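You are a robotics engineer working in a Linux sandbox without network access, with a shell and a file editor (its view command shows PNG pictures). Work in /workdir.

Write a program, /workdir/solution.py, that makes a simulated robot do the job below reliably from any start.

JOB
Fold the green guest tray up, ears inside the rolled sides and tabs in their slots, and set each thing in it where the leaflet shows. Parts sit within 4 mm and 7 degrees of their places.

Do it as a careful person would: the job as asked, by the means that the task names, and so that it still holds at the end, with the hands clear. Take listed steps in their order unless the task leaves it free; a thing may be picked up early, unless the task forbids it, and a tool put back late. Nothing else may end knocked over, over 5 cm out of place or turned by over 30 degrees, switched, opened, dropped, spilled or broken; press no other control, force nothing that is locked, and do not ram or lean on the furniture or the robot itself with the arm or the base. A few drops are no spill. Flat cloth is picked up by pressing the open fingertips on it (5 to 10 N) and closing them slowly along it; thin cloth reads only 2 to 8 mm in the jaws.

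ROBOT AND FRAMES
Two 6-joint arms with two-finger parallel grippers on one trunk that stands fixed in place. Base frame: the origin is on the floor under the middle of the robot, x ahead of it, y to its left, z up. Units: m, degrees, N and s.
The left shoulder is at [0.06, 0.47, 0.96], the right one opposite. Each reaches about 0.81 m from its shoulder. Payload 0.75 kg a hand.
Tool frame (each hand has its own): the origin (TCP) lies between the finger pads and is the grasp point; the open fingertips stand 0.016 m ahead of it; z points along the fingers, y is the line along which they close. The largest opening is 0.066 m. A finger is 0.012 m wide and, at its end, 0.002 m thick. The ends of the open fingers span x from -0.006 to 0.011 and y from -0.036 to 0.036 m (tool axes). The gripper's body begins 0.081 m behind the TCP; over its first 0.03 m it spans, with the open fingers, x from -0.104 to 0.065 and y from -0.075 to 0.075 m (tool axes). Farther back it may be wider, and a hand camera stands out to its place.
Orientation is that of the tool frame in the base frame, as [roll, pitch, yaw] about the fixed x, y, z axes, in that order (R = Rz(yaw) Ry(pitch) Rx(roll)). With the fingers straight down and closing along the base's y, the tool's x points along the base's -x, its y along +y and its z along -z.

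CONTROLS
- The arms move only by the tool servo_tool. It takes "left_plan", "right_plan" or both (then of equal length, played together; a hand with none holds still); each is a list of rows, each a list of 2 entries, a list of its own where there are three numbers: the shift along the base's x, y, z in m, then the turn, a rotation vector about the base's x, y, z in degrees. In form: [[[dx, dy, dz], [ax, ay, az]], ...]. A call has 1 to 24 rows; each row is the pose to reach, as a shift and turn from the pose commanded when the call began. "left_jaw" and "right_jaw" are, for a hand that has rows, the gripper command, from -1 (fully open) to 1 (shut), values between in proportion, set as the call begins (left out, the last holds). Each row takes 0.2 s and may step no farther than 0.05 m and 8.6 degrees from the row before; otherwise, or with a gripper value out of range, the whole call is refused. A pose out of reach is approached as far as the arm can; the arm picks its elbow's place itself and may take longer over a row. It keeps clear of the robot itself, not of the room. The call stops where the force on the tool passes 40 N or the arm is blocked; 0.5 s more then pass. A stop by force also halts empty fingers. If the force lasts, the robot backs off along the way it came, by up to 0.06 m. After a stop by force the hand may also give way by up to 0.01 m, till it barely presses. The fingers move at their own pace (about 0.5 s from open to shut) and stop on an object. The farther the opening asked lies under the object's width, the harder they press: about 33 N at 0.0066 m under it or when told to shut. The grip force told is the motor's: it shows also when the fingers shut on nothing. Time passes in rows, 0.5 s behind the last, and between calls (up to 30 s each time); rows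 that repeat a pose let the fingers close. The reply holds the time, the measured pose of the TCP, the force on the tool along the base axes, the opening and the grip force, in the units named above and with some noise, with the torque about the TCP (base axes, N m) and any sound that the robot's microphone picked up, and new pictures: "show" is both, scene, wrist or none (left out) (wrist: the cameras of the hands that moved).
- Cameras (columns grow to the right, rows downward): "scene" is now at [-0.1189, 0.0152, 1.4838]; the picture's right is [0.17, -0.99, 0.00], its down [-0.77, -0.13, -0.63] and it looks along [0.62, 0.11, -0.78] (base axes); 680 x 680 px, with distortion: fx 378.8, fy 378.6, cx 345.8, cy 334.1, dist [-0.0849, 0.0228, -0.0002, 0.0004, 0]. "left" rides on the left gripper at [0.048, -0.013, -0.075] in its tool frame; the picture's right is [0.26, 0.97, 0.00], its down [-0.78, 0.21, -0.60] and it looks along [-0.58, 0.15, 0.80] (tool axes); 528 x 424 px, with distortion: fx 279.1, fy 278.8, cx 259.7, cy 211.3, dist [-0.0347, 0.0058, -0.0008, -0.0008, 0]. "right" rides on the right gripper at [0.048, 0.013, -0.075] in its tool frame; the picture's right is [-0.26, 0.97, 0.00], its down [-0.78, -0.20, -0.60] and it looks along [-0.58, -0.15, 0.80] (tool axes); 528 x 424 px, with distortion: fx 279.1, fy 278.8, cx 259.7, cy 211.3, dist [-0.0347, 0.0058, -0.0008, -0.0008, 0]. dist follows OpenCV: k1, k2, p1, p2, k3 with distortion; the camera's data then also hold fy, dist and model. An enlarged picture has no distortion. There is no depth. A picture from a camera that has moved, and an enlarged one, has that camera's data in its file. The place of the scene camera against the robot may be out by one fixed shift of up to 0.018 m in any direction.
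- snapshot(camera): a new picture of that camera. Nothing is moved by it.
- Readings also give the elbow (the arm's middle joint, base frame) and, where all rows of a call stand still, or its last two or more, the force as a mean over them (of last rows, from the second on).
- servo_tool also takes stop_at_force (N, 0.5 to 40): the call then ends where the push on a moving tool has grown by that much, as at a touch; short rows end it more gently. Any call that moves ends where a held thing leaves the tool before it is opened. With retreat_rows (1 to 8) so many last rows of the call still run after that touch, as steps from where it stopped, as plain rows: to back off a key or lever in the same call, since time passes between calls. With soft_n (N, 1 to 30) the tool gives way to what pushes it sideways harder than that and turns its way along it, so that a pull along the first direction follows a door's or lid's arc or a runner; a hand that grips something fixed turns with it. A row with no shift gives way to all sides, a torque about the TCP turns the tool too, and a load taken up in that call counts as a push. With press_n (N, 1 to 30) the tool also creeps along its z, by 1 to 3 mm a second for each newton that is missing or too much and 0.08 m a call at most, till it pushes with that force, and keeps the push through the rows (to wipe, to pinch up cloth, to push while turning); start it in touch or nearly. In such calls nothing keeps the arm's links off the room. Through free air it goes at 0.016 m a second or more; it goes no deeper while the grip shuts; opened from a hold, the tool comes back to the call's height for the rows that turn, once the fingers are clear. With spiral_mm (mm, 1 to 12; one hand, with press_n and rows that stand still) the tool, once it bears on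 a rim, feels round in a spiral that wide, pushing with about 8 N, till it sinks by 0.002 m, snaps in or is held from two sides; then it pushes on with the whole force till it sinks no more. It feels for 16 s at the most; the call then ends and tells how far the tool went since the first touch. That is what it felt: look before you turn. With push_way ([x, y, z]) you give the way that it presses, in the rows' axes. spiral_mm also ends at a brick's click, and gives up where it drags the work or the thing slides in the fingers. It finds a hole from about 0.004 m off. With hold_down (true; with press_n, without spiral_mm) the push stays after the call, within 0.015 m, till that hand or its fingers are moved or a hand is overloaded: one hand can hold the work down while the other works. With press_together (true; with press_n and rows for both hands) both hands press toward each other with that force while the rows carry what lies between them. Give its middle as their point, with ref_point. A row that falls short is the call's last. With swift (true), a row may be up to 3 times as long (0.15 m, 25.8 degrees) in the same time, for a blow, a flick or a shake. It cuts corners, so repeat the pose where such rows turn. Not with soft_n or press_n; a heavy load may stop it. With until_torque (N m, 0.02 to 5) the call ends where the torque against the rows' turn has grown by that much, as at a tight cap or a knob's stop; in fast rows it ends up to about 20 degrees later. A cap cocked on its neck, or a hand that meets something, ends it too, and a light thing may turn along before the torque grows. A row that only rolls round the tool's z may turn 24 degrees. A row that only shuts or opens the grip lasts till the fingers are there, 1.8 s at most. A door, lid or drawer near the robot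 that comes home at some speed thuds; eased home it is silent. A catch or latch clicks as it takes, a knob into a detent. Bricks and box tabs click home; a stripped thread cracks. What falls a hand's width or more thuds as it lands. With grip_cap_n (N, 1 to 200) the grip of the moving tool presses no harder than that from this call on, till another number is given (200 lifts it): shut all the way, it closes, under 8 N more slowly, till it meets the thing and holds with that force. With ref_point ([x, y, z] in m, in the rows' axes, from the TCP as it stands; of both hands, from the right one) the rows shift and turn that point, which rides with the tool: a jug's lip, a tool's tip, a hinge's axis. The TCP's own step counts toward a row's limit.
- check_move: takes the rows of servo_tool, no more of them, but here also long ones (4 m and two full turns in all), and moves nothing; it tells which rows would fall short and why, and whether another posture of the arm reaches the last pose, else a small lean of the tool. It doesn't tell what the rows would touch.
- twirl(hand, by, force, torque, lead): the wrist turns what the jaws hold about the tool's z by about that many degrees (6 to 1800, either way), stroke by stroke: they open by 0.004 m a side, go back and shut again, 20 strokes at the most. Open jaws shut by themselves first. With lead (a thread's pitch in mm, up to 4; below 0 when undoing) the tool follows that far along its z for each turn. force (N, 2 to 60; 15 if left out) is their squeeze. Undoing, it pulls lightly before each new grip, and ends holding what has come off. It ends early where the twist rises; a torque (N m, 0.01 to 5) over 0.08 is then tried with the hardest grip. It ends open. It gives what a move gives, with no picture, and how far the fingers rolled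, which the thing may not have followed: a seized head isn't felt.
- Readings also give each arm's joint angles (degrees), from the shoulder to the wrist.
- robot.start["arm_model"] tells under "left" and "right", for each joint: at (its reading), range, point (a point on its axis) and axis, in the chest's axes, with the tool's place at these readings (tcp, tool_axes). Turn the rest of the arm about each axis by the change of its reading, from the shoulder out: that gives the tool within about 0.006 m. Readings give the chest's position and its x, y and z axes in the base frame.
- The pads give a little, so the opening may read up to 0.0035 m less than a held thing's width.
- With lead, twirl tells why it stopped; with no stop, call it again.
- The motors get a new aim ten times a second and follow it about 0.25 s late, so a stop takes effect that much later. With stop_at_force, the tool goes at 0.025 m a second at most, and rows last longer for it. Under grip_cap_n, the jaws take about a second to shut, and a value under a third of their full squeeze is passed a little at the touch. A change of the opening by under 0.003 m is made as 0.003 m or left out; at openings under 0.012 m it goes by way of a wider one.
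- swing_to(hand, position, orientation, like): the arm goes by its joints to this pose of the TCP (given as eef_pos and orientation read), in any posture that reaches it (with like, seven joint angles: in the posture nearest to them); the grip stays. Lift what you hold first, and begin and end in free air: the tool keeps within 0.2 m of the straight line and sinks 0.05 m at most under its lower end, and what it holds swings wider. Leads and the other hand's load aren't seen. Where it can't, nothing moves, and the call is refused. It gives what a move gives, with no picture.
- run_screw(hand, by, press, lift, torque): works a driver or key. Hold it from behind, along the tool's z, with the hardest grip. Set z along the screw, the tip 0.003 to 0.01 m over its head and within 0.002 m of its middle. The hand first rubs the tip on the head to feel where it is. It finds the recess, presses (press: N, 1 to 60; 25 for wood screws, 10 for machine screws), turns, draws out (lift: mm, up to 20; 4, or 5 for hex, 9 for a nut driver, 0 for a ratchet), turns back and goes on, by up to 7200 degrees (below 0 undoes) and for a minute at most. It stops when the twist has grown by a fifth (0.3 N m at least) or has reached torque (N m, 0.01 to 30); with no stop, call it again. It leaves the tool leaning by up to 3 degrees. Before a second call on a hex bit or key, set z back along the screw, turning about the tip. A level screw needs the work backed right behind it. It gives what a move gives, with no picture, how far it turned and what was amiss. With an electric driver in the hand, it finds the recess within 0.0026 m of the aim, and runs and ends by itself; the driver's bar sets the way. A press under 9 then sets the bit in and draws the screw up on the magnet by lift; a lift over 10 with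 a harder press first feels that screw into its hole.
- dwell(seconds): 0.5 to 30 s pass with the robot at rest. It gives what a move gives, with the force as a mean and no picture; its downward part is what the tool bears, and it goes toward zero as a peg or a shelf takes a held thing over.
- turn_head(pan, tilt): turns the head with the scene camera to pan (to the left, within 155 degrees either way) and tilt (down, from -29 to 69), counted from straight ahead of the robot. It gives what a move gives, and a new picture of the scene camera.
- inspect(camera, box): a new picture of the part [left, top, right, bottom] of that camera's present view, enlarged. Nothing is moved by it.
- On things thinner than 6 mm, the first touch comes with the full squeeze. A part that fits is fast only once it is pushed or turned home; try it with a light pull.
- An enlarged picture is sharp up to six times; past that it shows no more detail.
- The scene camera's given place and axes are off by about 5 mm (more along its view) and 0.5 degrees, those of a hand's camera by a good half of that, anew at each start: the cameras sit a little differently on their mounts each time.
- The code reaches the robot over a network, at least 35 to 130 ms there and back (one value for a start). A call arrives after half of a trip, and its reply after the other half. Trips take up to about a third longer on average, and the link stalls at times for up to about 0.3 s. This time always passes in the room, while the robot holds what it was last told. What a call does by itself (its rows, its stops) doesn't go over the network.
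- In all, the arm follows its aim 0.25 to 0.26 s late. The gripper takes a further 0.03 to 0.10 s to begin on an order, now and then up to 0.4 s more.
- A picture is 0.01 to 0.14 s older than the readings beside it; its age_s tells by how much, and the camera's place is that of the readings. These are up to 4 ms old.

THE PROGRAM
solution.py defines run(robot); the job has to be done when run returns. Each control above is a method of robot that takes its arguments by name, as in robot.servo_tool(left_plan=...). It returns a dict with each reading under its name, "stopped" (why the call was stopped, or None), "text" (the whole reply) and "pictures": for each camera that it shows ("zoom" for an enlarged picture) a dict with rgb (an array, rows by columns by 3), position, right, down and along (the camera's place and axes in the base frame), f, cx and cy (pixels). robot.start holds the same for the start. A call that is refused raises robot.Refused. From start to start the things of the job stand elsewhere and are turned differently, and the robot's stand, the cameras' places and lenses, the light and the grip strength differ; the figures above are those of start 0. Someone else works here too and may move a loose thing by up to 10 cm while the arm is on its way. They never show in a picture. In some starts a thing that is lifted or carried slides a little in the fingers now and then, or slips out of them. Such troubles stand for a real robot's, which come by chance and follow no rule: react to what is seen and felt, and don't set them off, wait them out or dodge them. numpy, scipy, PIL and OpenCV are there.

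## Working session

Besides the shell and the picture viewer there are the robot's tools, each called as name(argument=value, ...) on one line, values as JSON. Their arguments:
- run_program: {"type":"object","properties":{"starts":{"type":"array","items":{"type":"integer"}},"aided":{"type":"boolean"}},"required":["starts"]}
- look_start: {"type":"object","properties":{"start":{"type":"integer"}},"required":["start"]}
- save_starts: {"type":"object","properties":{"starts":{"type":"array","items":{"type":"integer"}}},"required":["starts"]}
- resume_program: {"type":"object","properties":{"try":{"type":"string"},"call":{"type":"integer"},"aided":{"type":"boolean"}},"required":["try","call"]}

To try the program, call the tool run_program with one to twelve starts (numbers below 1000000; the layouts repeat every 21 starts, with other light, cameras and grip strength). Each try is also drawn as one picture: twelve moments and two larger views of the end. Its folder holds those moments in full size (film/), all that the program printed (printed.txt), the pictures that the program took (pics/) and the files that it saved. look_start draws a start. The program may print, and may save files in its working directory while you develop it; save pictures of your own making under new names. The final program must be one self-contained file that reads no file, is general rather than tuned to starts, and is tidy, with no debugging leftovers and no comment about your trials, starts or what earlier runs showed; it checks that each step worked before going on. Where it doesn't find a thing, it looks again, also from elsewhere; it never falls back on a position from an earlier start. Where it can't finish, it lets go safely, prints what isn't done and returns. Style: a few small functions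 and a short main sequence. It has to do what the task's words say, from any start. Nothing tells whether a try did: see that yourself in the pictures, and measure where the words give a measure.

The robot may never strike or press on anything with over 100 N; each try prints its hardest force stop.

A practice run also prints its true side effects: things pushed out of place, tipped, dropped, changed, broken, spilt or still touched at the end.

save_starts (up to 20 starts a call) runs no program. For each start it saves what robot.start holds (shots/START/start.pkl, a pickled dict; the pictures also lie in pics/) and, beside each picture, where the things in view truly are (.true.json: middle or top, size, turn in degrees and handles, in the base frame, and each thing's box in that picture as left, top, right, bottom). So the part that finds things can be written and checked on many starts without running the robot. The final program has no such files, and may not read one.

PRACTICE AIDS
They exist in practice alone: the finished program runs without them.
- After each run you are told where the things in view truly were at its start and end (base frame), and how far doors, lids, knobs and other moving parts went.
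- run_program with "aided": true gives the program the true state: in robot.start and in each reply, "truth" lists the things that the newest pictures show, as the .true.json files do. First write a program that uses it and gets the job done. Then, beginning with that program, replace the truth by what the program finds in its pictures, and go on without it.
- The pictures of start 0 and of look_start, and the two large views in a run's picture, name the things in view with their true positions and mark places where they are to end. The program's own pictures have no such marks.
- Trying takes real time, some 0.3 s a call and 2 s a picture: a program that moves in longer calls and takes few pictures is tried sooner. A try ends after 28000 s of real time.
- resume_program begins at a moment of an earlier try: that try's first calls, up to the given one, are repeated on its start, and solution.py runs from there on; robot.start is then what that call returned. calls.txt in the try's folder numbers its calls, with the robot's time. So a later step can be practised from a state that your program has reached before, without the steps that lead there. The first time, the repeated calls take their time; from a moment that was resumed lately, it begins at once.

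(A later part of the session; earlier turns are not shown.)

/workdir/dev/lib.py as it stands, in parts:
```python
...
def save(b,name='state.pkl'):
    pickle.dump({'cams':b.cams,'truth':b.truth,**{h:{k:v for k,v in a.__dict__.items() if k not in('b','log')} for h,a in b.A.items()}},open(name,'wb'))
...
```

```bash
cd /workdir && python -c "
from PIL import Image,ImageDraw
ns=['606_zoom','607_zoom','608_zoom','609_zoom','610_zoom','618_left','621_right','623_right','627_right']
o=Image.new('RGB',(1500,1440))
for i,n in enumerate(ns):
    im=Image.open('runs/085_start115/pics/%s.png'%n).convert('RGB'); im.thumbnail((500,480)); ImageDraw.Draw(im).text((4,4),n,fill='red'); o.paste(im,((i%3)*500,(i//3)*480))
o.save('v115.png')
"; cat off.py | head -80; wc -l dv.py off.py; cat dv.py | head -60
```

```text
import glob,pickle,sys,time
exec(''.join(open(f).read() for f in sorted(glob.glob('/workdir/src/*.py'))))
np.set_printoptions(precision=2, suppress=True, linewidth=170)
def sets():
    for f in sorted(glob.glob('/workdir/runs/04[34]*/out.pkl'),key=lambda f:int(f.split('start')[1].split('/')[0])):
        yield int(f.split('start')[1].split('/')[0]),pickle.load(open(f,'rb'))
def truths(*rs):
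    T={}
    for r in rs:
        for t in r.get('truth') or []: T[t['name'].replace('green guest ','')]=t
    return T
def mm(p): return np.array(p)*1000-TABLE_HEIGHT*Z
def mont(ims,c,name='m',k=1):
    ims=[cv2.resize(np.clip(i,0,255).astype(np.uint8),None,fx=k,fy=k,interpolation=cv2.INTER_AREA) for i in ims]
    h,w=max(i.shape[0] for i in ims),max(i.shape[1] for i in ims); o=np.zeros((h*((len(ims)+c-1)//c),w*c,3),np.uint8)
    for n,i in enumerate(ims): o[n//c*h:n//c*h+i.shape[0],n%c*w:n%c*w+i.shape[1]]=i
    cv2.imwrite(f'/workdir/pics/{name}.png',o[:,:,::-1])
def dots(im,P,col,r=0):
    for u,v in np.round(P).astype(int):
        if 0<=u<im.shape[1] and 0<=v<im.shape[0]: im[max(v-r,0):v+r+1,max(u-r,0):u+r+1]=col
class FakeRobot:
    def __init__(s,d): s.start=d['start']
def calib(d,idx=(0,1,2,3,5,6,7,8)):
    rig=Rig(FakeRobot(d)); tray=Tray(np.eye(4))
    roughly_place(View(d['scene']['pictures']['scene']),tray); rough=tray.pose.copy()
    scene=View(d['zooms'][0]['pictures']['zoom']); shots={}
    for k,h in enumerate(rig.hands):
        shots[h]=[(View(r['pictures'][n]),q) for n,q,r in [d['hand'][10*k+i] for i in idx]]
        for v,q in shots[h]: v.pose=h.camera(q,v.stated)
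    shares=calibrate(rig,tray,scene,shots)
    return rig,tray,scene,shots,shares,rough
cal=pickle.load(open('/workdir/cal.pkl','rb'))
def true_error(s,T):
    c=mm(T['tray']['centre']); return flat_pose(c[0],c[1],wrap(T['tray']['yaw']+90,180))@inverse(cal[s][2])
def crop(v,P,size=80,n=150,im=None):
    u=v.project(P); w=v.focal[0]*size/((P-v.eye)@v.pose[:3,2])
    return cv2.resize(cv2.getRectSubPix(v.rgb if im is None else im,(int(w),int(w)),tuple(map(float,u))),(n,n),interpolation=cv2.INTER_CUBIC)
def solid(t,shrink=1.5):
    l,w,h=np.array(t['size'])*1000; c=mm(t['centre']); P=flat_pose(c[0],c[1],t['yaw'])
    if l==w:
        h=50 if h>50 else h; a=np.arange(0,360,15); return apply(P,np.vstack([np.c_[cos(a)*(l/2-shrink),sin(a)*(l/2-shrink),z+0*a] for z in (shrink,h-shrink)]))
    return apply(P,np.array(list(product((-l/2+shrink,l/2-shrink),(-w/2+shrink,w/2-shrink),(shrink,h-shrink)))))
def hullmask(v,P):
    m=np.zeros(v.rgb.shape[:2],np.uint8); cv2.fillConvexPoly(m,cv2.convexHull(v.project(P).astype(np.float32)).astype(int),1); return m>0
import json
def layout(s):
    T={}
    for f in glob.glob(f'/workdir/shots/{s}/pics/*.true.json'):
        for t in json.load(open(f))['things']: T[t['name'].replace('green guest ','')]=t
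    for f in glob.glob(f'/workdir/runs/04[2-4]*_start{s}/out.pkl'):
        d=pickle.load(open(f,'rb'))
        if 'zooms' in d: T={**truths(d['start'],d['scene'],*d['zooms'],*[h[2] for h in d['hand']]),**T}
    return T
class NoRig(Rig):
    def __init__(s): super().__init__(FakeRobot({'start':pickle.load(open('/workdir/shots/0/start.pkl','rb'))}))
    def travel(s,*a): pass
    def follow(s,*a): pass
def true_bench(s,LAY=pickle.load(open('/workdir/layouts.pkl','rb'))):
    T=LAY[s]; things=leaflet_things(); c=mm(T['tray']['centre'])
    for th in things: p=mm(T[th.name]['centre']); th.pose=flat_pose(p[0],p[1],T[th.name]['yaw'])
    if 'small trim ring' in T: edge,board=mm(T['small trim ring']['centre'])[:2]-[72,44]
    else: edge={2:350,3:350,5:300,8:300,16:300}[s]; board=np.ceil((max(t.pose[1,3] for t in things)+10)/50)*50+25
    l=T.get('guest tray leaflet'); L=flat_pose(*mm(l['centre'])[:2],l['yaw']+90)@frame([-57,0,0]) if l else flat_pose(edge+275,c[1]+10,0)
    for f in glob.glob(f'/workdir/runs/06[5-9]_start{s}/ck*.pkl')[:1]:
        st=pickle.load(open(f,'rb')); L=inverse(st['E'])@st['rest']['leaflet']
    b=Bench(NoRig(),Tray(flat_pose(c[0],c[1],wrap(T["tray"]["yaw"]+90,180))),things,edge,board,L,min(t.pose[1,3] for t in things)-8); b.check_tray=lambda h:None
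    return b
def why(side,steps,boxes):
    w=[]
    for i,step in enumerate(steps):
        j=solve(side,step.pose); w.append((602-np.linalg.norm(shoulder_to_wrist(side,step.pose)),'reach',i))
        w+=[(v,'lo%d'%k,i) for k,v in enumerate(j-JOINT_LOW)]+[(v,'hi%d'%k,i) for k,v in enumerate(JOINT_HIGH-j)]
        P=hand_points(step); w+=[(b.distance(P),'box%d'%k,i) for k,b in enumerate(boxes)]
    m=min(w); return '%d:%s@%d'%m
  28 dv.py
  74 off.py
 102 total
exec(open('/workdir/off.py').read())
def load(run):
    return [d for f in sorted(glob.glob(f'/workdir/runs/{run}*/data.pkl')) for d in [dict(x,run=f.split('/')[-2]) for x in pickle.load(open(f,'rb'))]]
def view_of(d):
    v=View.__new__(View); v.rgb=d['rgb'].astype(np.float32); v.focal,v.centre,v.pose,v.stated=d['focal'],d['centre'],d['pose'].copy(),d['stated']; return v
def wire(v,tray,im=None,col=(255,0,255)):
    im=np.clip(v.rgb,0,255).astype(np.uint8).copy() if im is None else im
    for p in tray.polygons(): cv2.polylines(im,[np.round(v.project(p)*16).astype(np.int32)],True,col,1,cv2.LINE_AA,4)
    return im
def label(im,t): cv2.putText(im,t,(4,16),0,0.55,(255,255,0),2); return im
def bench_at(path):
    st=pickle.load(open(path,'rb')); rig=NoRig(); things=leaflet_things()
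    for h,d in zip(rig.hands,st['hands']): h.__dict__.update(d)
    for t,p in zip(things,st['things']): t.pose=p
    b=Bench.__new__(Bench); b.__dict__.update(st['rest']); b.rig,b.tray,b.things=rig,Tray(*st['tray'][:3],printed=st['tray'][-1]),things; return b
def why(side,steps,obs,touch):
    w=[]
    for i,step in enumerate(steps):
        j=solve(side,step.pose); w.append((602-np.linalg.norm(shoulder_to_wrist(side,step.pose)),'reach',i))
        w+=[(v,'lo%d'%k,i) for k,v in enumerate(j-JOINT_LOW)]+[(v,'hi%d'%k,i) for k,v in enumerate(JOINT_HIGH-j)]
        P=hand_points(step); w+=[(b.distance(P),'hand' if isinstance(b,OtherHand) else 'box%d'%k,i) for k,b in enumerate(obs)]+[(b.distance(P[:len(BODY)]),'pan%d'%k,i) for k,b in enumerate(touch)]
    return '%d:%s@%d'%min(w)
def explain(b,f,*a):
    def approach(hand,options):
        options=list(options); o=b.rig.other(hand); obs=b.obstacles()+([OtherHand(o.st)] if getattr(o,'st',None) else []); touch=b.panels(PADDING)+[b.table()]
        print(' '.join('%d/'%k+why(hand.side,moved(st,b.tray.pose),obs,touch) for k,st in enumerate(options)))
        st,room=roomiest(options,lambda st:margin(hand.side,moved(st,b.tray.pose),obs,touch),2); hand.st=st[-1].moved(b.tray.pose); return st
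    b.approach=approach; f(b,*a)
```

View /workdir/v115.png

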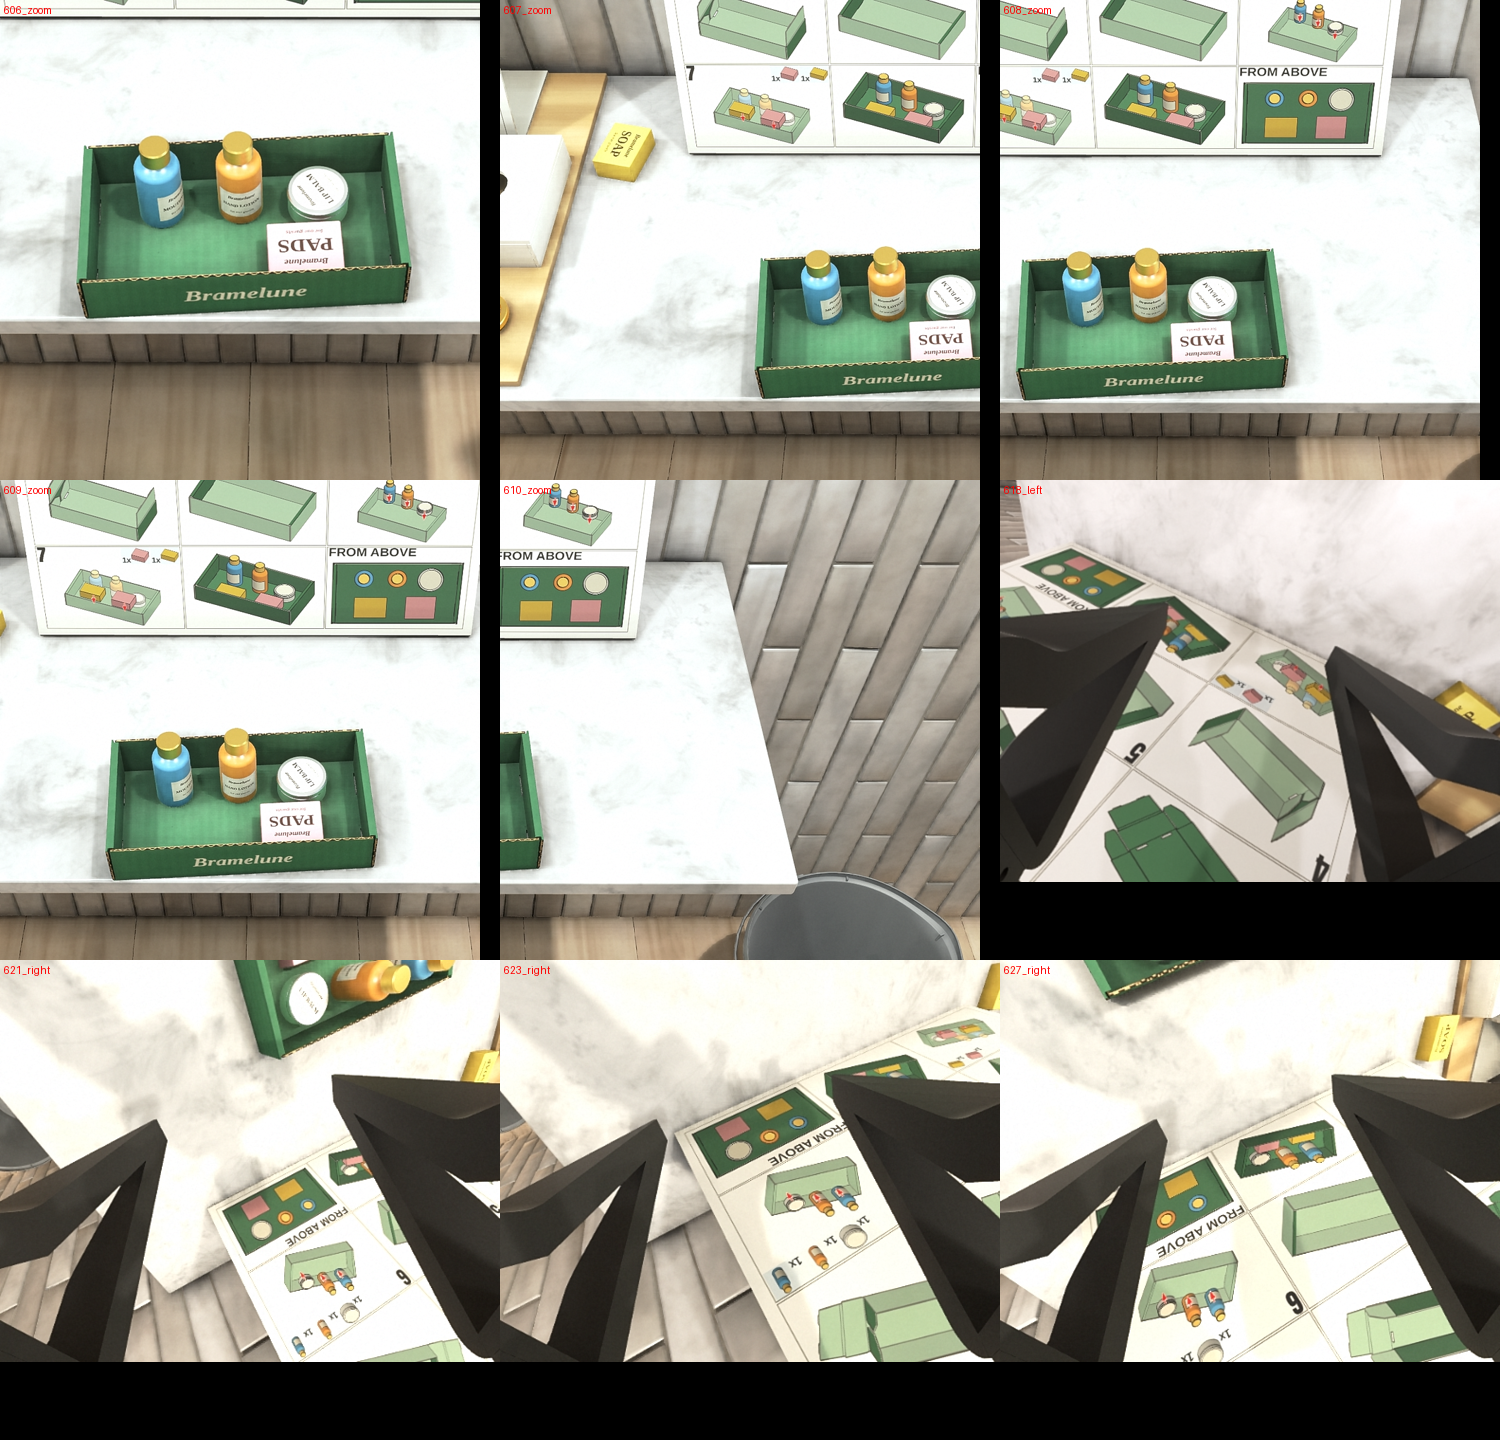

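```bash
cd /workdir && ls src; grep -n "class View" -A75 solution.py; sed -n 1660,1765p solution.py; cat t82.py | head -40; cat ed.py; cat runs/085_start115/pics/608_zoom.json | head -c 900
```

```text
00_head.py
10_arm.py
20_view.py
30_tray.py
35_state.py
40_calib.py
50_things.py
55_room.py
60_plan.py
65_bench.py
66_look.py
70_fold.py
75_steps.py
80_carry.py
85_order.py
407:class View:
408-    """A picture without distortion, and the pose of the camera that took it."""
409-
410-    def __init__(self, picture, error=np.eye(4)):
411-        self.focal = np.array([picture["f"], picture.get("fy") or picture["f"]])
412-        self.centre = np.array([picture["cx"], picture["cy"]])
413-        self.rgb = np.asarray(picture["rgb"])
414-        if picture.get("dist") is not None:
415-            lens = np.vstack([np.column_stack([np.diag(self.focal), self.centre]), Z])
416-            self.rgb = cv2.undistort(self.rgb, lens, np.array(picture["dist"], float))
417-        self.rgb = self.rgb.astype(np.float32)
418-        axes = np.column_stack([picture[name] for name in ("right", "down", "along")])
419-        self.stated = frame(np.array(picture["position"]) * 1000 - TABLE_HEIGHT * Z, axes)
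420-        self.pose = error @ self.stated
421-
422-    @property
423-    def eye(self):
424-        return self.pose[:3, 3]
425-
426-    @property
427-    def middle(self):
428-        return np.array(self.rgb.shape[1::-1]) / 2
429-
430-    @property
431-    def pixels(self):
432-        return np.dstack(np.indices(self.rgb.shape[:2])[::-1])
433-
434-    def project(self, points):
435-        local = (points - self.eye) @ self.pose[:3, :3]
436-        return self.centre + self.focal * local[..., :2] / np.maximum(local[..., 2:], 5)
437-
438-    def scale(self, point):
439-        """Pixels for each mm at a point."""
440-        return self.focal[0] / max((point - self.eye) @ self.pose[:3, 2], 50)
441-
442-    def rays(self, pixels):
443-        slopes = (pixels - self.centre) / self.focal
444-        return slopes @ self.pose[:3, :2].T + self.pose[:3, 2]
445-
446-    def on_level(self, pixels, height=0.0):
447-        """Where the rays through these pixels meet a level plane."""
448-        rays = self.rays(pixels)
449-        return self.eye + rays * (height - self.eye[2]) / np.minimum(rays[..., 2:], -1e-3)
450-
451-    def sample(self, image, pixels, order=1):
452-        return ndimage.map_coordinates(image, [pixels[..., 1], pixels[..., 0]], order=order, mode="nearest")
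453-
454-    def contains(self, pixels, border=4):
455-        return ((pixels > border) & (pixels < np.array(self.rgb.shape[1::-1]) - 1 - border)).all(-1)
456-
457-    def paint(self, polygons):
458-        """Mask of the pixels covered by polygons in space."""
459-        mask = np.zeros(self.rgb.shape[:2], np.uint8)
460-        for polygon in polygons:
461-            corners = np.clip(self.project(polygon), -3e4, 3e4)
462-            cv2.fillPoly(mask, [np.round(corners * 16).astype(np.int32)], 1, shift=4)
463-        return mask > 0
464-
465-
466-def opened(mask, width):
467-    return cv2.morphologyEx(mask.astype(np.uint8), cv2.MORPH_OPEN, np.ones((width, width), np.uint8)) > 0
468-
469-
470-def grown(mask, width):
471-    return cv2.dilate(mask.astype(np.uint8), np.ones((2 * width + 1,) * 2, np.uint8)) > 0
472-
473-
474-def blobs(mask, smallest):
475-    """Masks of the connected parts of a mask, the largest first."""
476-    _, labels, stats, _ = cv2.connectedComponentsWithStats(mask.astype(np.uint8), connectivity=4)
477-    areas = stats[1:, cv2.CC_STAT_AREA]
478-    return [labels == index + 1 for index in np.argsort(-areas) if areas[index] >= smallest]
479-
480-
481-def pixels_of(mask):
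482-    return np.argwhere(mask)[:, ::-1].astype(float)


def grips(thing):
    """Ways to hold a thing, in its own frame. The grips of one list leave it sitting alike in the hand."""
    length, width, _ = thing.size
    if lying(thing.pose):
        leans, height, depth = (50, 60, 40, 70, 90, 110, 130), 38, 5
    else:
        leans, height, depth = (0, 10, 20, 28, 35, 42), 43 if thing.bottle else 9, 0
    groups = [(length, range(0, 360, 15))] if thing.round else [(length, (90, 270)), (width, (0, 180))]
    for lean, (jaws, azimuths) in product(dict.fromkeys(np.outer(leans, (1, -1)).flat), groups):
        yield [touching(height * Z, pointing(lean, azimuth, azimuth), jaws, (3, 0, -depth)) for azimuth in azimuths]


def from_the_top(alike, pose):
    """Those of the grips on a thing at a pose in which the hand points down and closes about level."""
    return [grip for grip in moved(alike, pose) if grip.pose[2, 2] < -0.2 and abs(grip.pose[2, 1]) < 0.3]


def taking(grip, play):
    """Steps that bring the hand down round a thing, with so much play between the fingers, and lift it."""
    around, shut = replace(grip, jaws=min(grip.jaws + play, WIDEST)), replace(grip, jaws=grip.jaws - 6, holding=True)
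    return [raised(around, HOVER), raised(around, 32, exact=True), replace(around, pace=8, exact=True),
            shut, shut, raised(shut, 20, pace=8), raised(shut, HOVER)]


def setting(grip):
    """Steps that set a held thing down and leave it."""
    shut, loose = replace(grip, jaws=grip.jaws - 6, holding=True), replace(grip, jaws=grip.jaws + 8)
    return [raised(shut, HOVER), raised(shut, 48, exact=True), raised(shut, 6, pace=8, exact=True),
            replace(shut, pace=2, force=-0.5 * Z), loose, loose, raised(loose, 35, pace=7), raised(loose, HOVER)]


@dataclass
class Carry:
    """A hand, its grips on a thing, those chosen to take it and to set it down, and the room that they leave."""
    room: float
    thing: Thing
    hand: Hand = None
    alike: list = None
    takes: list = None
    sets: list = None
    goal: np.ndarray = None


def room_among_things(bench, thing):
    """A function that tells how much room a hand has in steps at a thing."""
    obstacles, table = bench.obstacles(thing) + bench.panels(1), [bench.table()]
    return lambda hand, steps: margin(hand.side, steps[:3] + steps[-4:], obstacles, table)


def ways_to_take(bench, thing, pose):
    room = room_among_things(bench, thing)
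    for alike, hand in product(grips(thing), bench.rig.hands):
        options = (taking(grip, play) for play in (24, 14, 10) for grip in from_the_top(alike, pose))
        takes, spare = roomiest(options, lambda steps: room(hand, steps))
        if spare >= (TIGHT if bench.tray.holds(pose[:3, 3]) else 0):
            yield Carry(spare, thing, hand, alike, takes)


def plan_carry(bench, thing, ways, goal):
    """The roomiest plan to bring a thing to a goal, from the ways to take it."""
    def plans():
        yield Carry(-np.inf, thing)
        for way in ways:
            options = sorted(from_the_top(way.alike, goal), key=lambda grip: apart(grip.pose, way.takes[2].pose)[1])
            sets, spare = roomiest(map(setting, options), lambda steps: room(way.hand, steps))
            yield replace(way, room=min(way.room, spare), sets=sets, goal=goal)

    room = room_among_things(bench, thing)
    return roomiest(plans(), lambda plan: plan.room, 5)[0]


def carry(bench, plan):
    """Take a thing to its goal; if that goes amiss while it is held, put it back."""
    def held():
        return abs(hand.opening + 1 - plan.alike[0].jaws) < 4

    rig, hand, thing = bench.rig, plan.hand, plan.thing
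    if plan.room < TIGHT:
        raise Setback(f"there is no way to move the {thing.name}")
    far = apart(thing.pose, plan.goal)[0] > 15
    rig.travel(hand, plan.takes[0])
    rig.follow(hand, plan.takes[1:2])
    correction = check_thing(bench, hand, thing)
    takes = moved(plan.takes, correction)
    rig.follow(hand, takes[1:])
    if not held():
        thing.pose = thing.pose @ CROSSWISE     # a box may have been seen the wrong way round
        raise Setback(f"the {thing.name} is not in the hand")
    try:
        rig.travel(hand, plan.sets[0])
        if far:
            thing.pose = frame(HOVER * Z) @ plan.goal
            correction = check_tray(bench, hand) if bench.tray.holds(plan.goal[:3, 3]) else np.eye(4)
        rig.follow(hand, moved(plan.sets, correction))
        thing.pose = plan.goal
    except Setback:
        if held():
            sets = setting(replace(plan.alike[0], pose=takes[2].pose))
            rig.travel(hand, sets[0])
            rig.follow(hand, sets)
        raise


# ---------------------------------------------------------------- making room
exec(open('dv.py').read())
from multiprocessing import Pool
class B: pass
def one(d):
    name,p=d['extra']; ths=leaflet_things()
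    for t in ths: t.pose=d['believed'][t.name]
    th=[t for t in ths if t.name==name][0]; v=view_of(d)
    b=Bench(None,Tray(*d['belief']),ths,*d['room']); others=[o for o in ths if o.bottle and o is not th]
    blind=silhouettes(v,others)|~v.contains(v.pixels,2); x,y,_=np.moveaxis(v.on_level(v.pixels),2,0); R=[]
    for posture in (frame(),th.laid(0),th.laid(180)):
        r=[(0,th.pose)]
        for point,patch in colour_clues(v,th,~blind&(x>b.edge-5)&(y<b.board)):
            if b.on_table(point): r.append(fit_outline(v,th,blind|screened(v,b.tray,point),frame(point)@posture,patch))
        R.append(max(r,key=by_score))
    T=d['things'][name]; c=T[:3,3]+36*Z
    return '%s %d tilt %d '%(d['run'][4:],d['n'],d['tilts'][name])+' | '.join('%.2f e%.0f'%(s,np.linalg.norm((th.middle(P)-c)[:2])) for s,P in R)
if __name__=='__main__':
  with Pool(2) as p: print('\n'.join(p.map(one,[d for r in sys.argv[1:] for d in load(r) if d['kind']=='above'])))
def sub(p,a,b):
    s=open(p).read(); assert a in s,(p,a); open(p,'w').write(s.replace(a,b))
def cut(p,a,b,new):
    s=open(p).read(); i=s.index(a); j=s.index(b,i+1) if b else len(s); open(p,'w').write(s[:i]+new+s[j:])
{"position": [-0.1187, -0.0, 1.4824], "right": [-0.0004, -1.0, 0.0], "down": [-0.7883, 0.0003, -0.6153], "along": [0.6153, -0.0003, -0.7883], "f": 1520.1, "cx": 278.2, "cy": 398.4, "age_s": 0.033}
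```

```bash
cd /workdir && grep -n "^def measure_tray" -A45 solution.py; grep -n "^def roughly_place" -A25 solution.py; grep -n "^class Tray" -A70 solution.py; grep -n "    def zoom" -A14 solution.py; cat h/harness.py | head -80; cat h/watch.py | head -70
```

```text
790:def measure_tray(view, tray, things):
791-    """Find the tray's pose and angles anew; returns the share of the green borders that they explain."""
792-    def sight():
793-        return card_sight(view, tray, 40, hidden)
794-
795-    hidden = silhouettes(view, things)
796-    fit_pose(tray, sight(), (40, 25, 15, 9, 5, 3))
797-    for coarse in (True, True, False):
798-        fit_angles(tray, view, sight()[1], hidden, coarse)
799-        share = fit_pose(tray, sight(), (6, 3, 2))
800-    tray.printed = printed_wall(view, tray)
801-    return share
802-
803-
804-# ---------------------------------------------------------------- calibration
805-
806-SCENE_SPREAD = [10, 10, 10, 0.6, 0.6, 0.6]
807-HAND_SPREAD = [2, 1, 1, 4, 2.5, 2.5,        # joints
808-               5, 3, 2, 0.4, 0.4, 0.1,      # foot of the arm
809-               3, 3, 3, 0.4, 0.4, 0.4]      # mount of the camera
810-VIEWPOINTS = [(-90, 120, 120, 5, 90, 180), (-130, 40, 120, 20, 90, 170), (-110, 60, 120, 35, 110, 150),
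811-              (-120, 150, 110, 15, 20, 200), (-40, 190, 150, 10, 180, 135), (-60, 170, 110, 20, 90, 90),
812-              (30, 260, 130, 0, 90, 90), (-20, 130, 120, 30, 130, 45)]
813-
814-
815-def finger_outline():
816-    """The edges of the open fingertips that the hand's camera sees."""
817-    near, far = np.array([7.8, 33.75, 0.7]), np.array([-2.3, 33.2, 0.7])
818-    edges = ((near - 0.5 * Y, far, Z - Y), (near, near + [3.9, 9.6, -20], X + Z / 2), (far, far + [-7, 1.9, -20], -Y))
819-    parts = np.linspace(0.1, 0.9, 8)[:, None]
820-    outline = joined((start + parts * (end - start), [unit(end - start)] * 8, [unit(outward)] * 8)
821-                     for start, end, outward in edges)
822-    return joined([outline, [part * [1, -1, 1] for part in outline]])
823-
824-
825-def finger_sight(views):
826-    """What stays dark in all views of a hand is its fingers."""
827-    darkness = np.clip(150 - np.percentile([view.rgb.max(2) for view in views], 85, axis=0), 0, 100)
828-    view = copy(views[0])
829-    return view, borders(view, darkness.astype(np.float32), darkness > 60), finger_outline()
830-
831-
832-def photograph_blank(rig, tray, hand):
833-    """Readings and views of one hand from several places over the blank."""
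834-    shots = []
835-    for x, y, z, lean, toward, azimuth in VIEWPOINTS:
727:def roughly_place(view, tray):
728-    """Shift and turn the tray onto the largest green patch that lies on the table, if there is one."""
729-    mask = grown(opened(green(view), 3), int(3 * view.scale(500 * X)))
730-    patches = [spread_on_table(view, blob) for blob in blobs(mask, 800)[:12]]
731-    patches = [patch for patch in patches if patch[0][0] < 620 and patch[2] > 15000]
732-    if not patches:
733-        return False
734-    middle, direction, _ = max(patches, key=lambda patch: patch[2])
735-    tray.pose = flat_pose(*middle[:2], direction)
736-    for _ in range(2):
737-        drawn, drawn_direction, _ = spread_on_table(view, view.paint(tray.polygons()))
738-        x, y, _ = tray.pose[:3, 3] + middle - drawn
739-        tray.pose = flat_pose(x, y, yaw_of(tray.pose) + wrap(direction - drawn_direction, 180))
740-    return True
741-
742-
743-# ---------------------------------------------------------------- how the tray lies and how far it is folded
744-
745-# The angles at which a panel may come to rest, and the stages of an end's three panels as they are rolled.
746-AT_REST = {"wall": range(0, 101, 4), "ear": range(-52, 101, 4), "outer": range(0, 69, 4)}
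747-ROLL = np.array([[0, 0, 0], [36, 1, 1], [45, 15, 10], [51, 59, 33], [89.5, 89, 91.5]])
748-
749-
750-def fit_pose(tray, sight, gates):
751-    """Shift and turn the tray onto the borders seen; returns the share of them that it meets."""
752-    camera, start, spread = sight[0].pose, tray.pose, gates[0] / np.array([3, 3, 8])
620:class Tray:
621-    """The tray's pose (x to the back, y to the left) and the angle of each crease."""
622-    pose: np.ndarray
623-    angles: dict = field(default_factory=lambda: dict.fromkeys(PANELS, 0.0))
624-    clicked: frozenset = frozenset()        # the sides whose tabs were heard going home
625-    pressed: tuple = ()                     # a side for each time that its end was pressed down
626-    printed: int = FRONT                    # the long wall that bears the name
627-
628-    def placed(self, name):
629-        """Pose that takes a panel from the flat blank to its place in the tray's frame."""
630-        panel = PANELS[name]
631-        if panel.parent is None:
632-            return np.eye(4)
633-        return self.placed(panel.parent) @ swing(np.r_[panel.pivot, CARD / 2], panel.axis, self.angles[name])
634-
635-    def rolled(self, side):
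636-        """The slope of an end's inner panel: 0 in the flat blank, 270 with its tabs in their slots."""
637-        return sum(self.angles[name, side] for name in ("outer", "top", "inner"))
638-
639-    def locked(self, side):
640-        """Whether an end stays rolled, with its tabs heard to click or pressed again and again."""
641-        return self.rolled(side) > 240 and (side in self.clicked or self.pressed.count(side) > 3)
642-
643-    @property
644-    def finished(self):
645-        return self.locked(LEFT) and self.locked(RIGHT)
646-
647-    def polygons(self):
648-        return [apply(self.pose @ self.placed(name), panel.corners) for name, panel in PANELS.items()]
649-
650-    def holds(self, point):
651-        return (np.abs(apply(inverse(self.pose), point))[:2] < [HALF_WIDTH, HALF_LENGTH]).all()
652-
653-    def between(self, eye, point):
654-        """The panels whose planes part a point from the eye."""
655-        return [polygon for polygon in self.polygons()
656-                if np.prod(([eye, point] - polygon[0]) @ np.cross(*(polygon[1:3] - polygon[0]))) < 0]
657-
658-    def outline(self, view):
659-        """The edges at which the green ends in a view, in the tray's frame: the silhouette, slots and cut edges."""
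660-        eye, polygons, rims, cuts = apply(inverse(self.pose), view.eye), [], [], []
661-        for name, (points, tangents, outwards) in RIMS.items():
662-            pose = self.placed(name)
663-            points, tangents, outwards = apply(pose, points), tangents @ pose[:3, :3].T, outwards @ pose[:3, :3].T
664-            normal = pose[:3, 2] * np.sign(pose[:3, 2] @ (eye - points[0]))
665-            edge_on = (unit(eye - points) * outwards).sum(1)
666-            polygons.append(apply(pose, PANELS[name].corners))
667-            crease = (edge_on > 0) & (np.abs(tangents[:, 0]) > 0.999) & (name[0] in ("outer", "top", "inner"))
668-            top = (edge_on > 0.4) & (outwards[:, 2] > 0.5) & (name[0] in ("wall", "ear"))
669-            surface = points + np.where(crease, -1, 1)[:, None] * normal * CARD / 2
670-            rims.append(chosen((surface, tangents, outwards), ~top))
671-            for way in (normal, -normal):
672-                cuts.append((points[top] + way * CARD / 2, tangents[top], np.tile(-way, (top.sum(), 1))))
673-        rims, cuts = joined(rims), joined(cuts)
674-        cuts = joined([SLOT_RIMS, chosen(cuts, covered(eye, polygons, cuts[0] - 2.5 * cuts[2], -np.inf))])
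675-        return joined([chosen(rims, ~covered(eye, polygons, rims[0] + 3 * rims[2], -np.inf)),
676-                       chosen(cuts, ~covered(eye, polygons, cuts[0], 1.2))])
677-
678-
679-def covered(eye, polygons, points, depth):
680-    """Which points are in line with one of some convex polygons, as seen from the eye, and so far behind it."""
681-    result = np.zeros(len(points), bool)
682-    for corners in np.array([polygon[[0, 1, 2, 3, -1]] for polygon in polygons]) - eye:
683-        sides = np.cross(corners, np.roll(corners, -1, 0))
684-        turning = np.sign(sides[0] @ corners[2])
685-        away = unit(sides.sum(0)) * turning
686-        result |= ((points - eye) @ sides.T * turning >= 0).all(1) & ((points - eye - corners[0]) @ away > depth)
687-    return result
688-
689-
690-def green(view):
396:    def zoom(self, point, size):
397-        """Enlarged view of the scene camera, so many mm across at a point."""
398-        whole = View(self.scene_picture, self.scene_error)
399-        half = whole.scale(point) * size / 2
400-        middle = np.clip(whole.project(point), half, np.array(whole.rgb.shape[1::-1]) - 1 - half)
401-        reply = self.robot.inspect(camera="scene", box=[int(edge) for edge in np.r_[middle - half, middle + half]])
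402-        return View(reply["pictures"]["zoom"], self.scene_error)
403-
404-
405-# ---------------------------------------------------------------- pictures
406-
407-class View:
408-    """A picture without distortion, and the pose of the camera that took it."""
409-
410-    def __init__(self, picture, error=np.eye(4)):


import pickle, time, os, traceback
np.set_printoptions(precision=1, suppress=True, linewidth=170)
def mm(p): return np.array(p)*1000-TABLE_HEIGHT*Z
class Spy:
    """counts calls, keeps the newest truth and sounds"""
    def __init__(s,robot): s.r=robot; s.start=robot.start; s.n=0; s.T={}; s.fresh={}; s.note(robot.start); s.Refused=robot.Refused; s.clock=0
    def note(s,r):
        s.clock=r.get('clock',0) or getattr(s,'clock',0)
        if 'left_ft_force' in r: s.last=r
        if r.get('truth'):
            s.fresh={t['name'].replace('green guest ',''):t for t in r['truth']}; s.T.update(s.fresh)
    def __getattr__(s,name):
        def f(**k):
            r=getattr(s.r,name)(**k); s.n+=1; s.note(r)
            if r.get('stopped'): say('STOP',r['stopped'][:60])
            for l in r.get('text','').split('\n'):
                if name in('servo_tool','dwell') and not l.startswith(('left','right','clock','chest','head pan','stop','truth','picture')) and l.strip(): say('SOUND',l[:80],[k for k in r if k in l])
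            return r
        return f
D=type('D',(),{})(); D.E=None; D.flip=None; D.data=[]; D.tag='start'; D.spy=None
def say(*a): print('%d|%.0f'%(D.spy.n,D.spy.clock),*a)
def true_name(key):
    f=-1 if D.flip else 1
    fa=lambda v:'front' if v*f<0 else 'back'; si=lambda v:'left' if v*f>0 else 'right'
    if key[0]=='wall': return 'tray %s wall'%fa(key[1])
    if key[0]=='ear': return 'tray %s %s ear'%(si(key[2]),fa(key[1]))
    return 'tray %s %s'%(si(key[1]),{'outer':'outer wall','top':'wall top','inner':'inner wall'}[key[0]])
def true_tray(like):
    t=D.spy.T['tray']; c=mm(t['centre']); yaw=yaw_of(like)+wrap(t['yaw']+90-yaw_of(like),180); P=flat_pose(c[0],c[1],yaw)
    if D.E is None: D.E=like@inverse(P)
    D.flip=abs(wrap(t['yaw']+90-yaw))>90
    return Tray(D.E@P,{k:0. if k=='base' else D.spy.T[true_name(k)]['now'] for k in PANELS})
def true_thing(th):
    t=D.spy.T[th.name]; c=mm(t['centre']); return D.E@flat_pose(c[0],c[1],t['yaw'],c[2]-th.size[2]/2)
def pxy(P): return '(%.1f %.1f %.1f)'%(P[0,3],P[1,3],yaw_of(P))
def angs(t): return ' '.join('%.0f'%v for k,v in t.angles.items() if k!='base')
def record(kind,view,bench,extra=None):
    if 'tray' not in D.spy.T: return
    t=true_tray(bench.tray.pose)
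    D.data.append(dict(kind=kind,tag=D.tag,rgb=view.rgb.astype(np.uint8),clicked=bench.tray.clicked,believed={th.name:th.pose for th in bench.things},focal=view.focal,centre=view.centre,pose=view.pose.copy(),stated=view.stated,
        tray=(t.pose,t.angles),belief=(bench.tray.pose.copy(),dict(bench.tray.angles)),flip=D.flip,things={th.name:true_thing(th) for th in bench.things if th.name in D.spy.T},
        tilts={th.name:D.spy.T[th.name].get('tilt') for th in bench.things if th.name in D.spy.T},
        room=(bench.edge,bench.board,bench.leaflet,bench.right_end),extra=extra,n=D.spy.n))
def dump(): pickle.dump(D.data,open('data.pkl','wb'))
def checkpoint(bench):
    rig=bench.rig
    st=dict(hands=[h.__dict__ for h in rig.hands],scene_error=rig.scene_error,scene_picture=rig.scene_picture,tray=(bench.tray.pose,bench.tray.angles,bench.tray.clicked,bench.tray.pressed,bench.tray.printed),things=[t.pose for t in bench.things],
        rest={k:v for k,v in bench.__dict__.items() if k not in('rig','tray','things','missed')},E=D.E,n=D.spy.n,T=D.spy.T)
    pickle.dump(st,open('ck%d.pkl'%D.spy.n,'wb'))
def restore(spy,path):
    if not isinstance(path,str):
        key=lambda T:np.array([v for n in sorted(spy.T) if n in T for v in list(T[n].get('centre',[0,0,0]))]) if all(n in T for n in spy.T) else 9e9
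        path=min(('/workdir/runs/%s.pkl'%p for p in path),key=lambda p:np.abs(key(pickle.load(open(p,'rb'))['T'])-key(spy.T)).sum()); print(path)
    st=pickle.load(open(path,'rb')); rig=Rig.__new__(Rig); rig.robot=spy; rig.clicks=0; rig.hands=[Hand.__new__(Hand) for _ in 'lr']
    for h,d in zip(rig.hands,st['hands']): h.__dict__.update(d)
    rig.scene_error,rig.scene_picture=st['scene_error'],st['scene_picture']; things=leaflet_things()
    for t,p in zip(things,st['things']): t.pose=p
    b=Bench.__new__(Bench); b.__dict__.update(st['rest']); b.rig,b.tray,b.things=rig,Tray(*st['tray'][:3],printed=st['tray'][-1]),things; rig.back=b.edge+230; D.E=st['E']; spy.n=st['n']; spy.T={**st['T'],**spy.T}
    return b
def traced(f):
    def g(bench,*a):
        D.tag=f.__name__+''.join(' '+(x.thing.name if isinstance(x,Carry) else str(x)) for x in a if isinstance(x,(int,list,Carry))); checkpoint(bench); say('>',D.tag,'%s r%.0f %s'%(pxy(a[0].goal),a[0].room,a[0].hand.name[0]) if f.__name__=='carry' and a[0].hand else ''); return f(bench,*a)
    return g
for _n in 'slide shift fold_wall crease_back_wall fold_ear crease_end roll_end carry'.split(): globals()[_n]=traced(globals()[_n])
_make=Bench.make
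def make(self,move):
    if move.room<2: say('  room %.0f'%move.room,move.side)
    return _make(self,move)
Bench.make=make
_settle=Rig.settle; D.settles=[]
def settle(self,hand,step):
    e0=apart(hand.pose,step.pose); n=D.spy.n; _settle(self,hand,step); D.settles.append((*e0,*apart(hand.pose,step.pose),D.spy.n-n,hand.joints[4],hand.joints[2],D.spy.n))
Rig.settle=settle
def dump(): pickle.dump(D.data,open('data.pkl','wb')); pickle.dump(D.settles,open('settles.pkl','wb'))
_look,_check_tray,_check_thing,_survey,_run,_zoom,_hand_view,_spot,_measure,_fit_pose,_advance=look,check_tray,check_thing,survey,run,Rig.zoom,Rig.hand_view,spot,measure_tray,fit_pose,advance
D.views=[]; D.scores={}; D.bench=None
def zoom(self,*a): v=_zoom(self,*a); D.views.append(v); return v
def hand_view(self,*a): v=_hand_view(self,*a); D.views.append(copy(v)); return v
def spot(b,v,th,*a):
    r=_spot(b,v,th,*a); D.scores[th.name]=max(D.scores.get(th.name,0),r[0]); return r
_fo=fit_outline
def fit_outline(*a): r=_fo(*a); D.last=r[0]; return r
def measure_tray(v,t,k): p=v.pose.copy(); r=_measure(v,t,k); v.pose=p; D.shares.append(r); return r
def fit_pose(*a): D.share=_fit_pose(*a); return D.share
Rig.zoom,Rig.hand_view=zoom,hand_view
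def look(b):
    D.views=[]; D.scores={}; D.shares=[]; D.bench=b; t0=time.process_time()
    try: _look(b)
    finally:
        for k,v in enumerate(D.views): record('scene' if k==0 else 'tile',v,b)
    o='  look %s sh %s sc %s %s p%d %.0fs'%(pxy(b.tray.pose),np.round(D.shares,2).tolist(),' '.join('%.2f'%s for s in D.scores.values()),angs(b.tray),b.tray.printed,time.process_time()-t0)
    if 'tray' in D.spy.T:
        t=true_tray(b.tray.pose); da=max(abs(t.angles[k]-b.tray.angles[k]) for k in PANELS)
        o+=' err %s'%pxy(inverse(t.pose)@b.tray.pose)+(' TRUE '+angs(t) if da>6 else '')
        for th in b.things:
            if th.name not in D.spy.T: continue
            P=true_thing(th); tilt=D.spy.T[th.name]['tilt']
            if apart(P,th.pose)[0]>4 or tilt>2: o+=' [%s off %s tilt %s]'%(th.name,(th.pose-P)[:3,3],tilt)
    say(o,*['%s lying %s'%(t.name,t.pose[:3,2]) for t in b.things if lying(t.pose)])
    for th in b.things:
        if b.tray.finished and th.name in D.tag and b.tray.holds(th.pose[:3,3]):
            G=place_of(th,b.tray); o='    %s seen %s'%(th.name,pxy(inverse(G)@th.turned_like(th.pose,G)))
            if th.name in D.spy.T: G=place_of(th,replace(t,printed=b.tray.printed)); o+=' true %s'%pxy(inverse(G)@th.turned_like(true_thing(th),G))
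            say(o)
def check_tray(b,hand):
    D.views=[]; b0=copy(b); D.share=-1
    try: c=_check_tray(b,hand)
    except Setback: say('  tray check failed %.2f'%D.share); raise
    finally: record('hover',D.views[0],b0,hand.name)
    e=inverse(true_tray(b.tray.pose).pose)@b.tray.pose if 'tray' in D.spy.T else np.eye(4)
    if D.share<0.65 or apart(e,np.eye(4))[0]>3.5 or D.tag.startswith('carry'): say('  tray check %.2f'%D.share,'corr',pxy(inverse(b0.tray.pose)@b.tray.pose),'err',pxy(e))
    return c
def check_thing(b,hand,th):
    D.views=[]; D.scores={}; p=th.pose
    try: c=_check_thing(b,hand,th)
    except Setback: say('  thing check failed %.2f'%D.last,(true_thing(th)-p)[:2,3] if th.name in D.spy.T else ''); raise
    finally: record('thing',D.views[0],b,(hand.name,th.name,p))
    say('  thing check %.2f'%D.last,hand.name,'corr',(th.pose-p)[:2,3],'err',(th.pose-true_thing(th))[:2,3] if th.name in D.spy.T else '')
    return c
def survey(rig):
    if RESUME:
        b=restore(D.spy,RESUME); rig.__dict__.update(b.rig.__dict__); b.rig=rig; return b
    b=_survey(rig); say('edge %.0f board %.0f right %.0f place'%(b.edge,b.board,b.right_end),pxy(b.place),'leaflet',pxy(b.leaflet)); return b
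class Enough(BaseException): pass
D.count={}
def advance(b):
    D.count[D.tag]=D.count.get(D.tag,0)+1
    if D.tag.startswith(UNTIL) or D.count[D.tag]>7: look(b); raise Enough
    return _advance(b)
def run(robot):
    D.spy=Spy(robot)
    if 'scene' not in (robot.start.get('pictures') or {}): D.spy.start=D.spy.turn_head(pan=0,tilt=52)
    try: _run(D.spy)
    except Enough: pass
    except Exception: print(traceback.format_exc()[-1500:])
    finally:
        dump(); say('end')
        if D.bench: checkpoint(D.bench)
RESUME=None
UNTIL='zzz'
```

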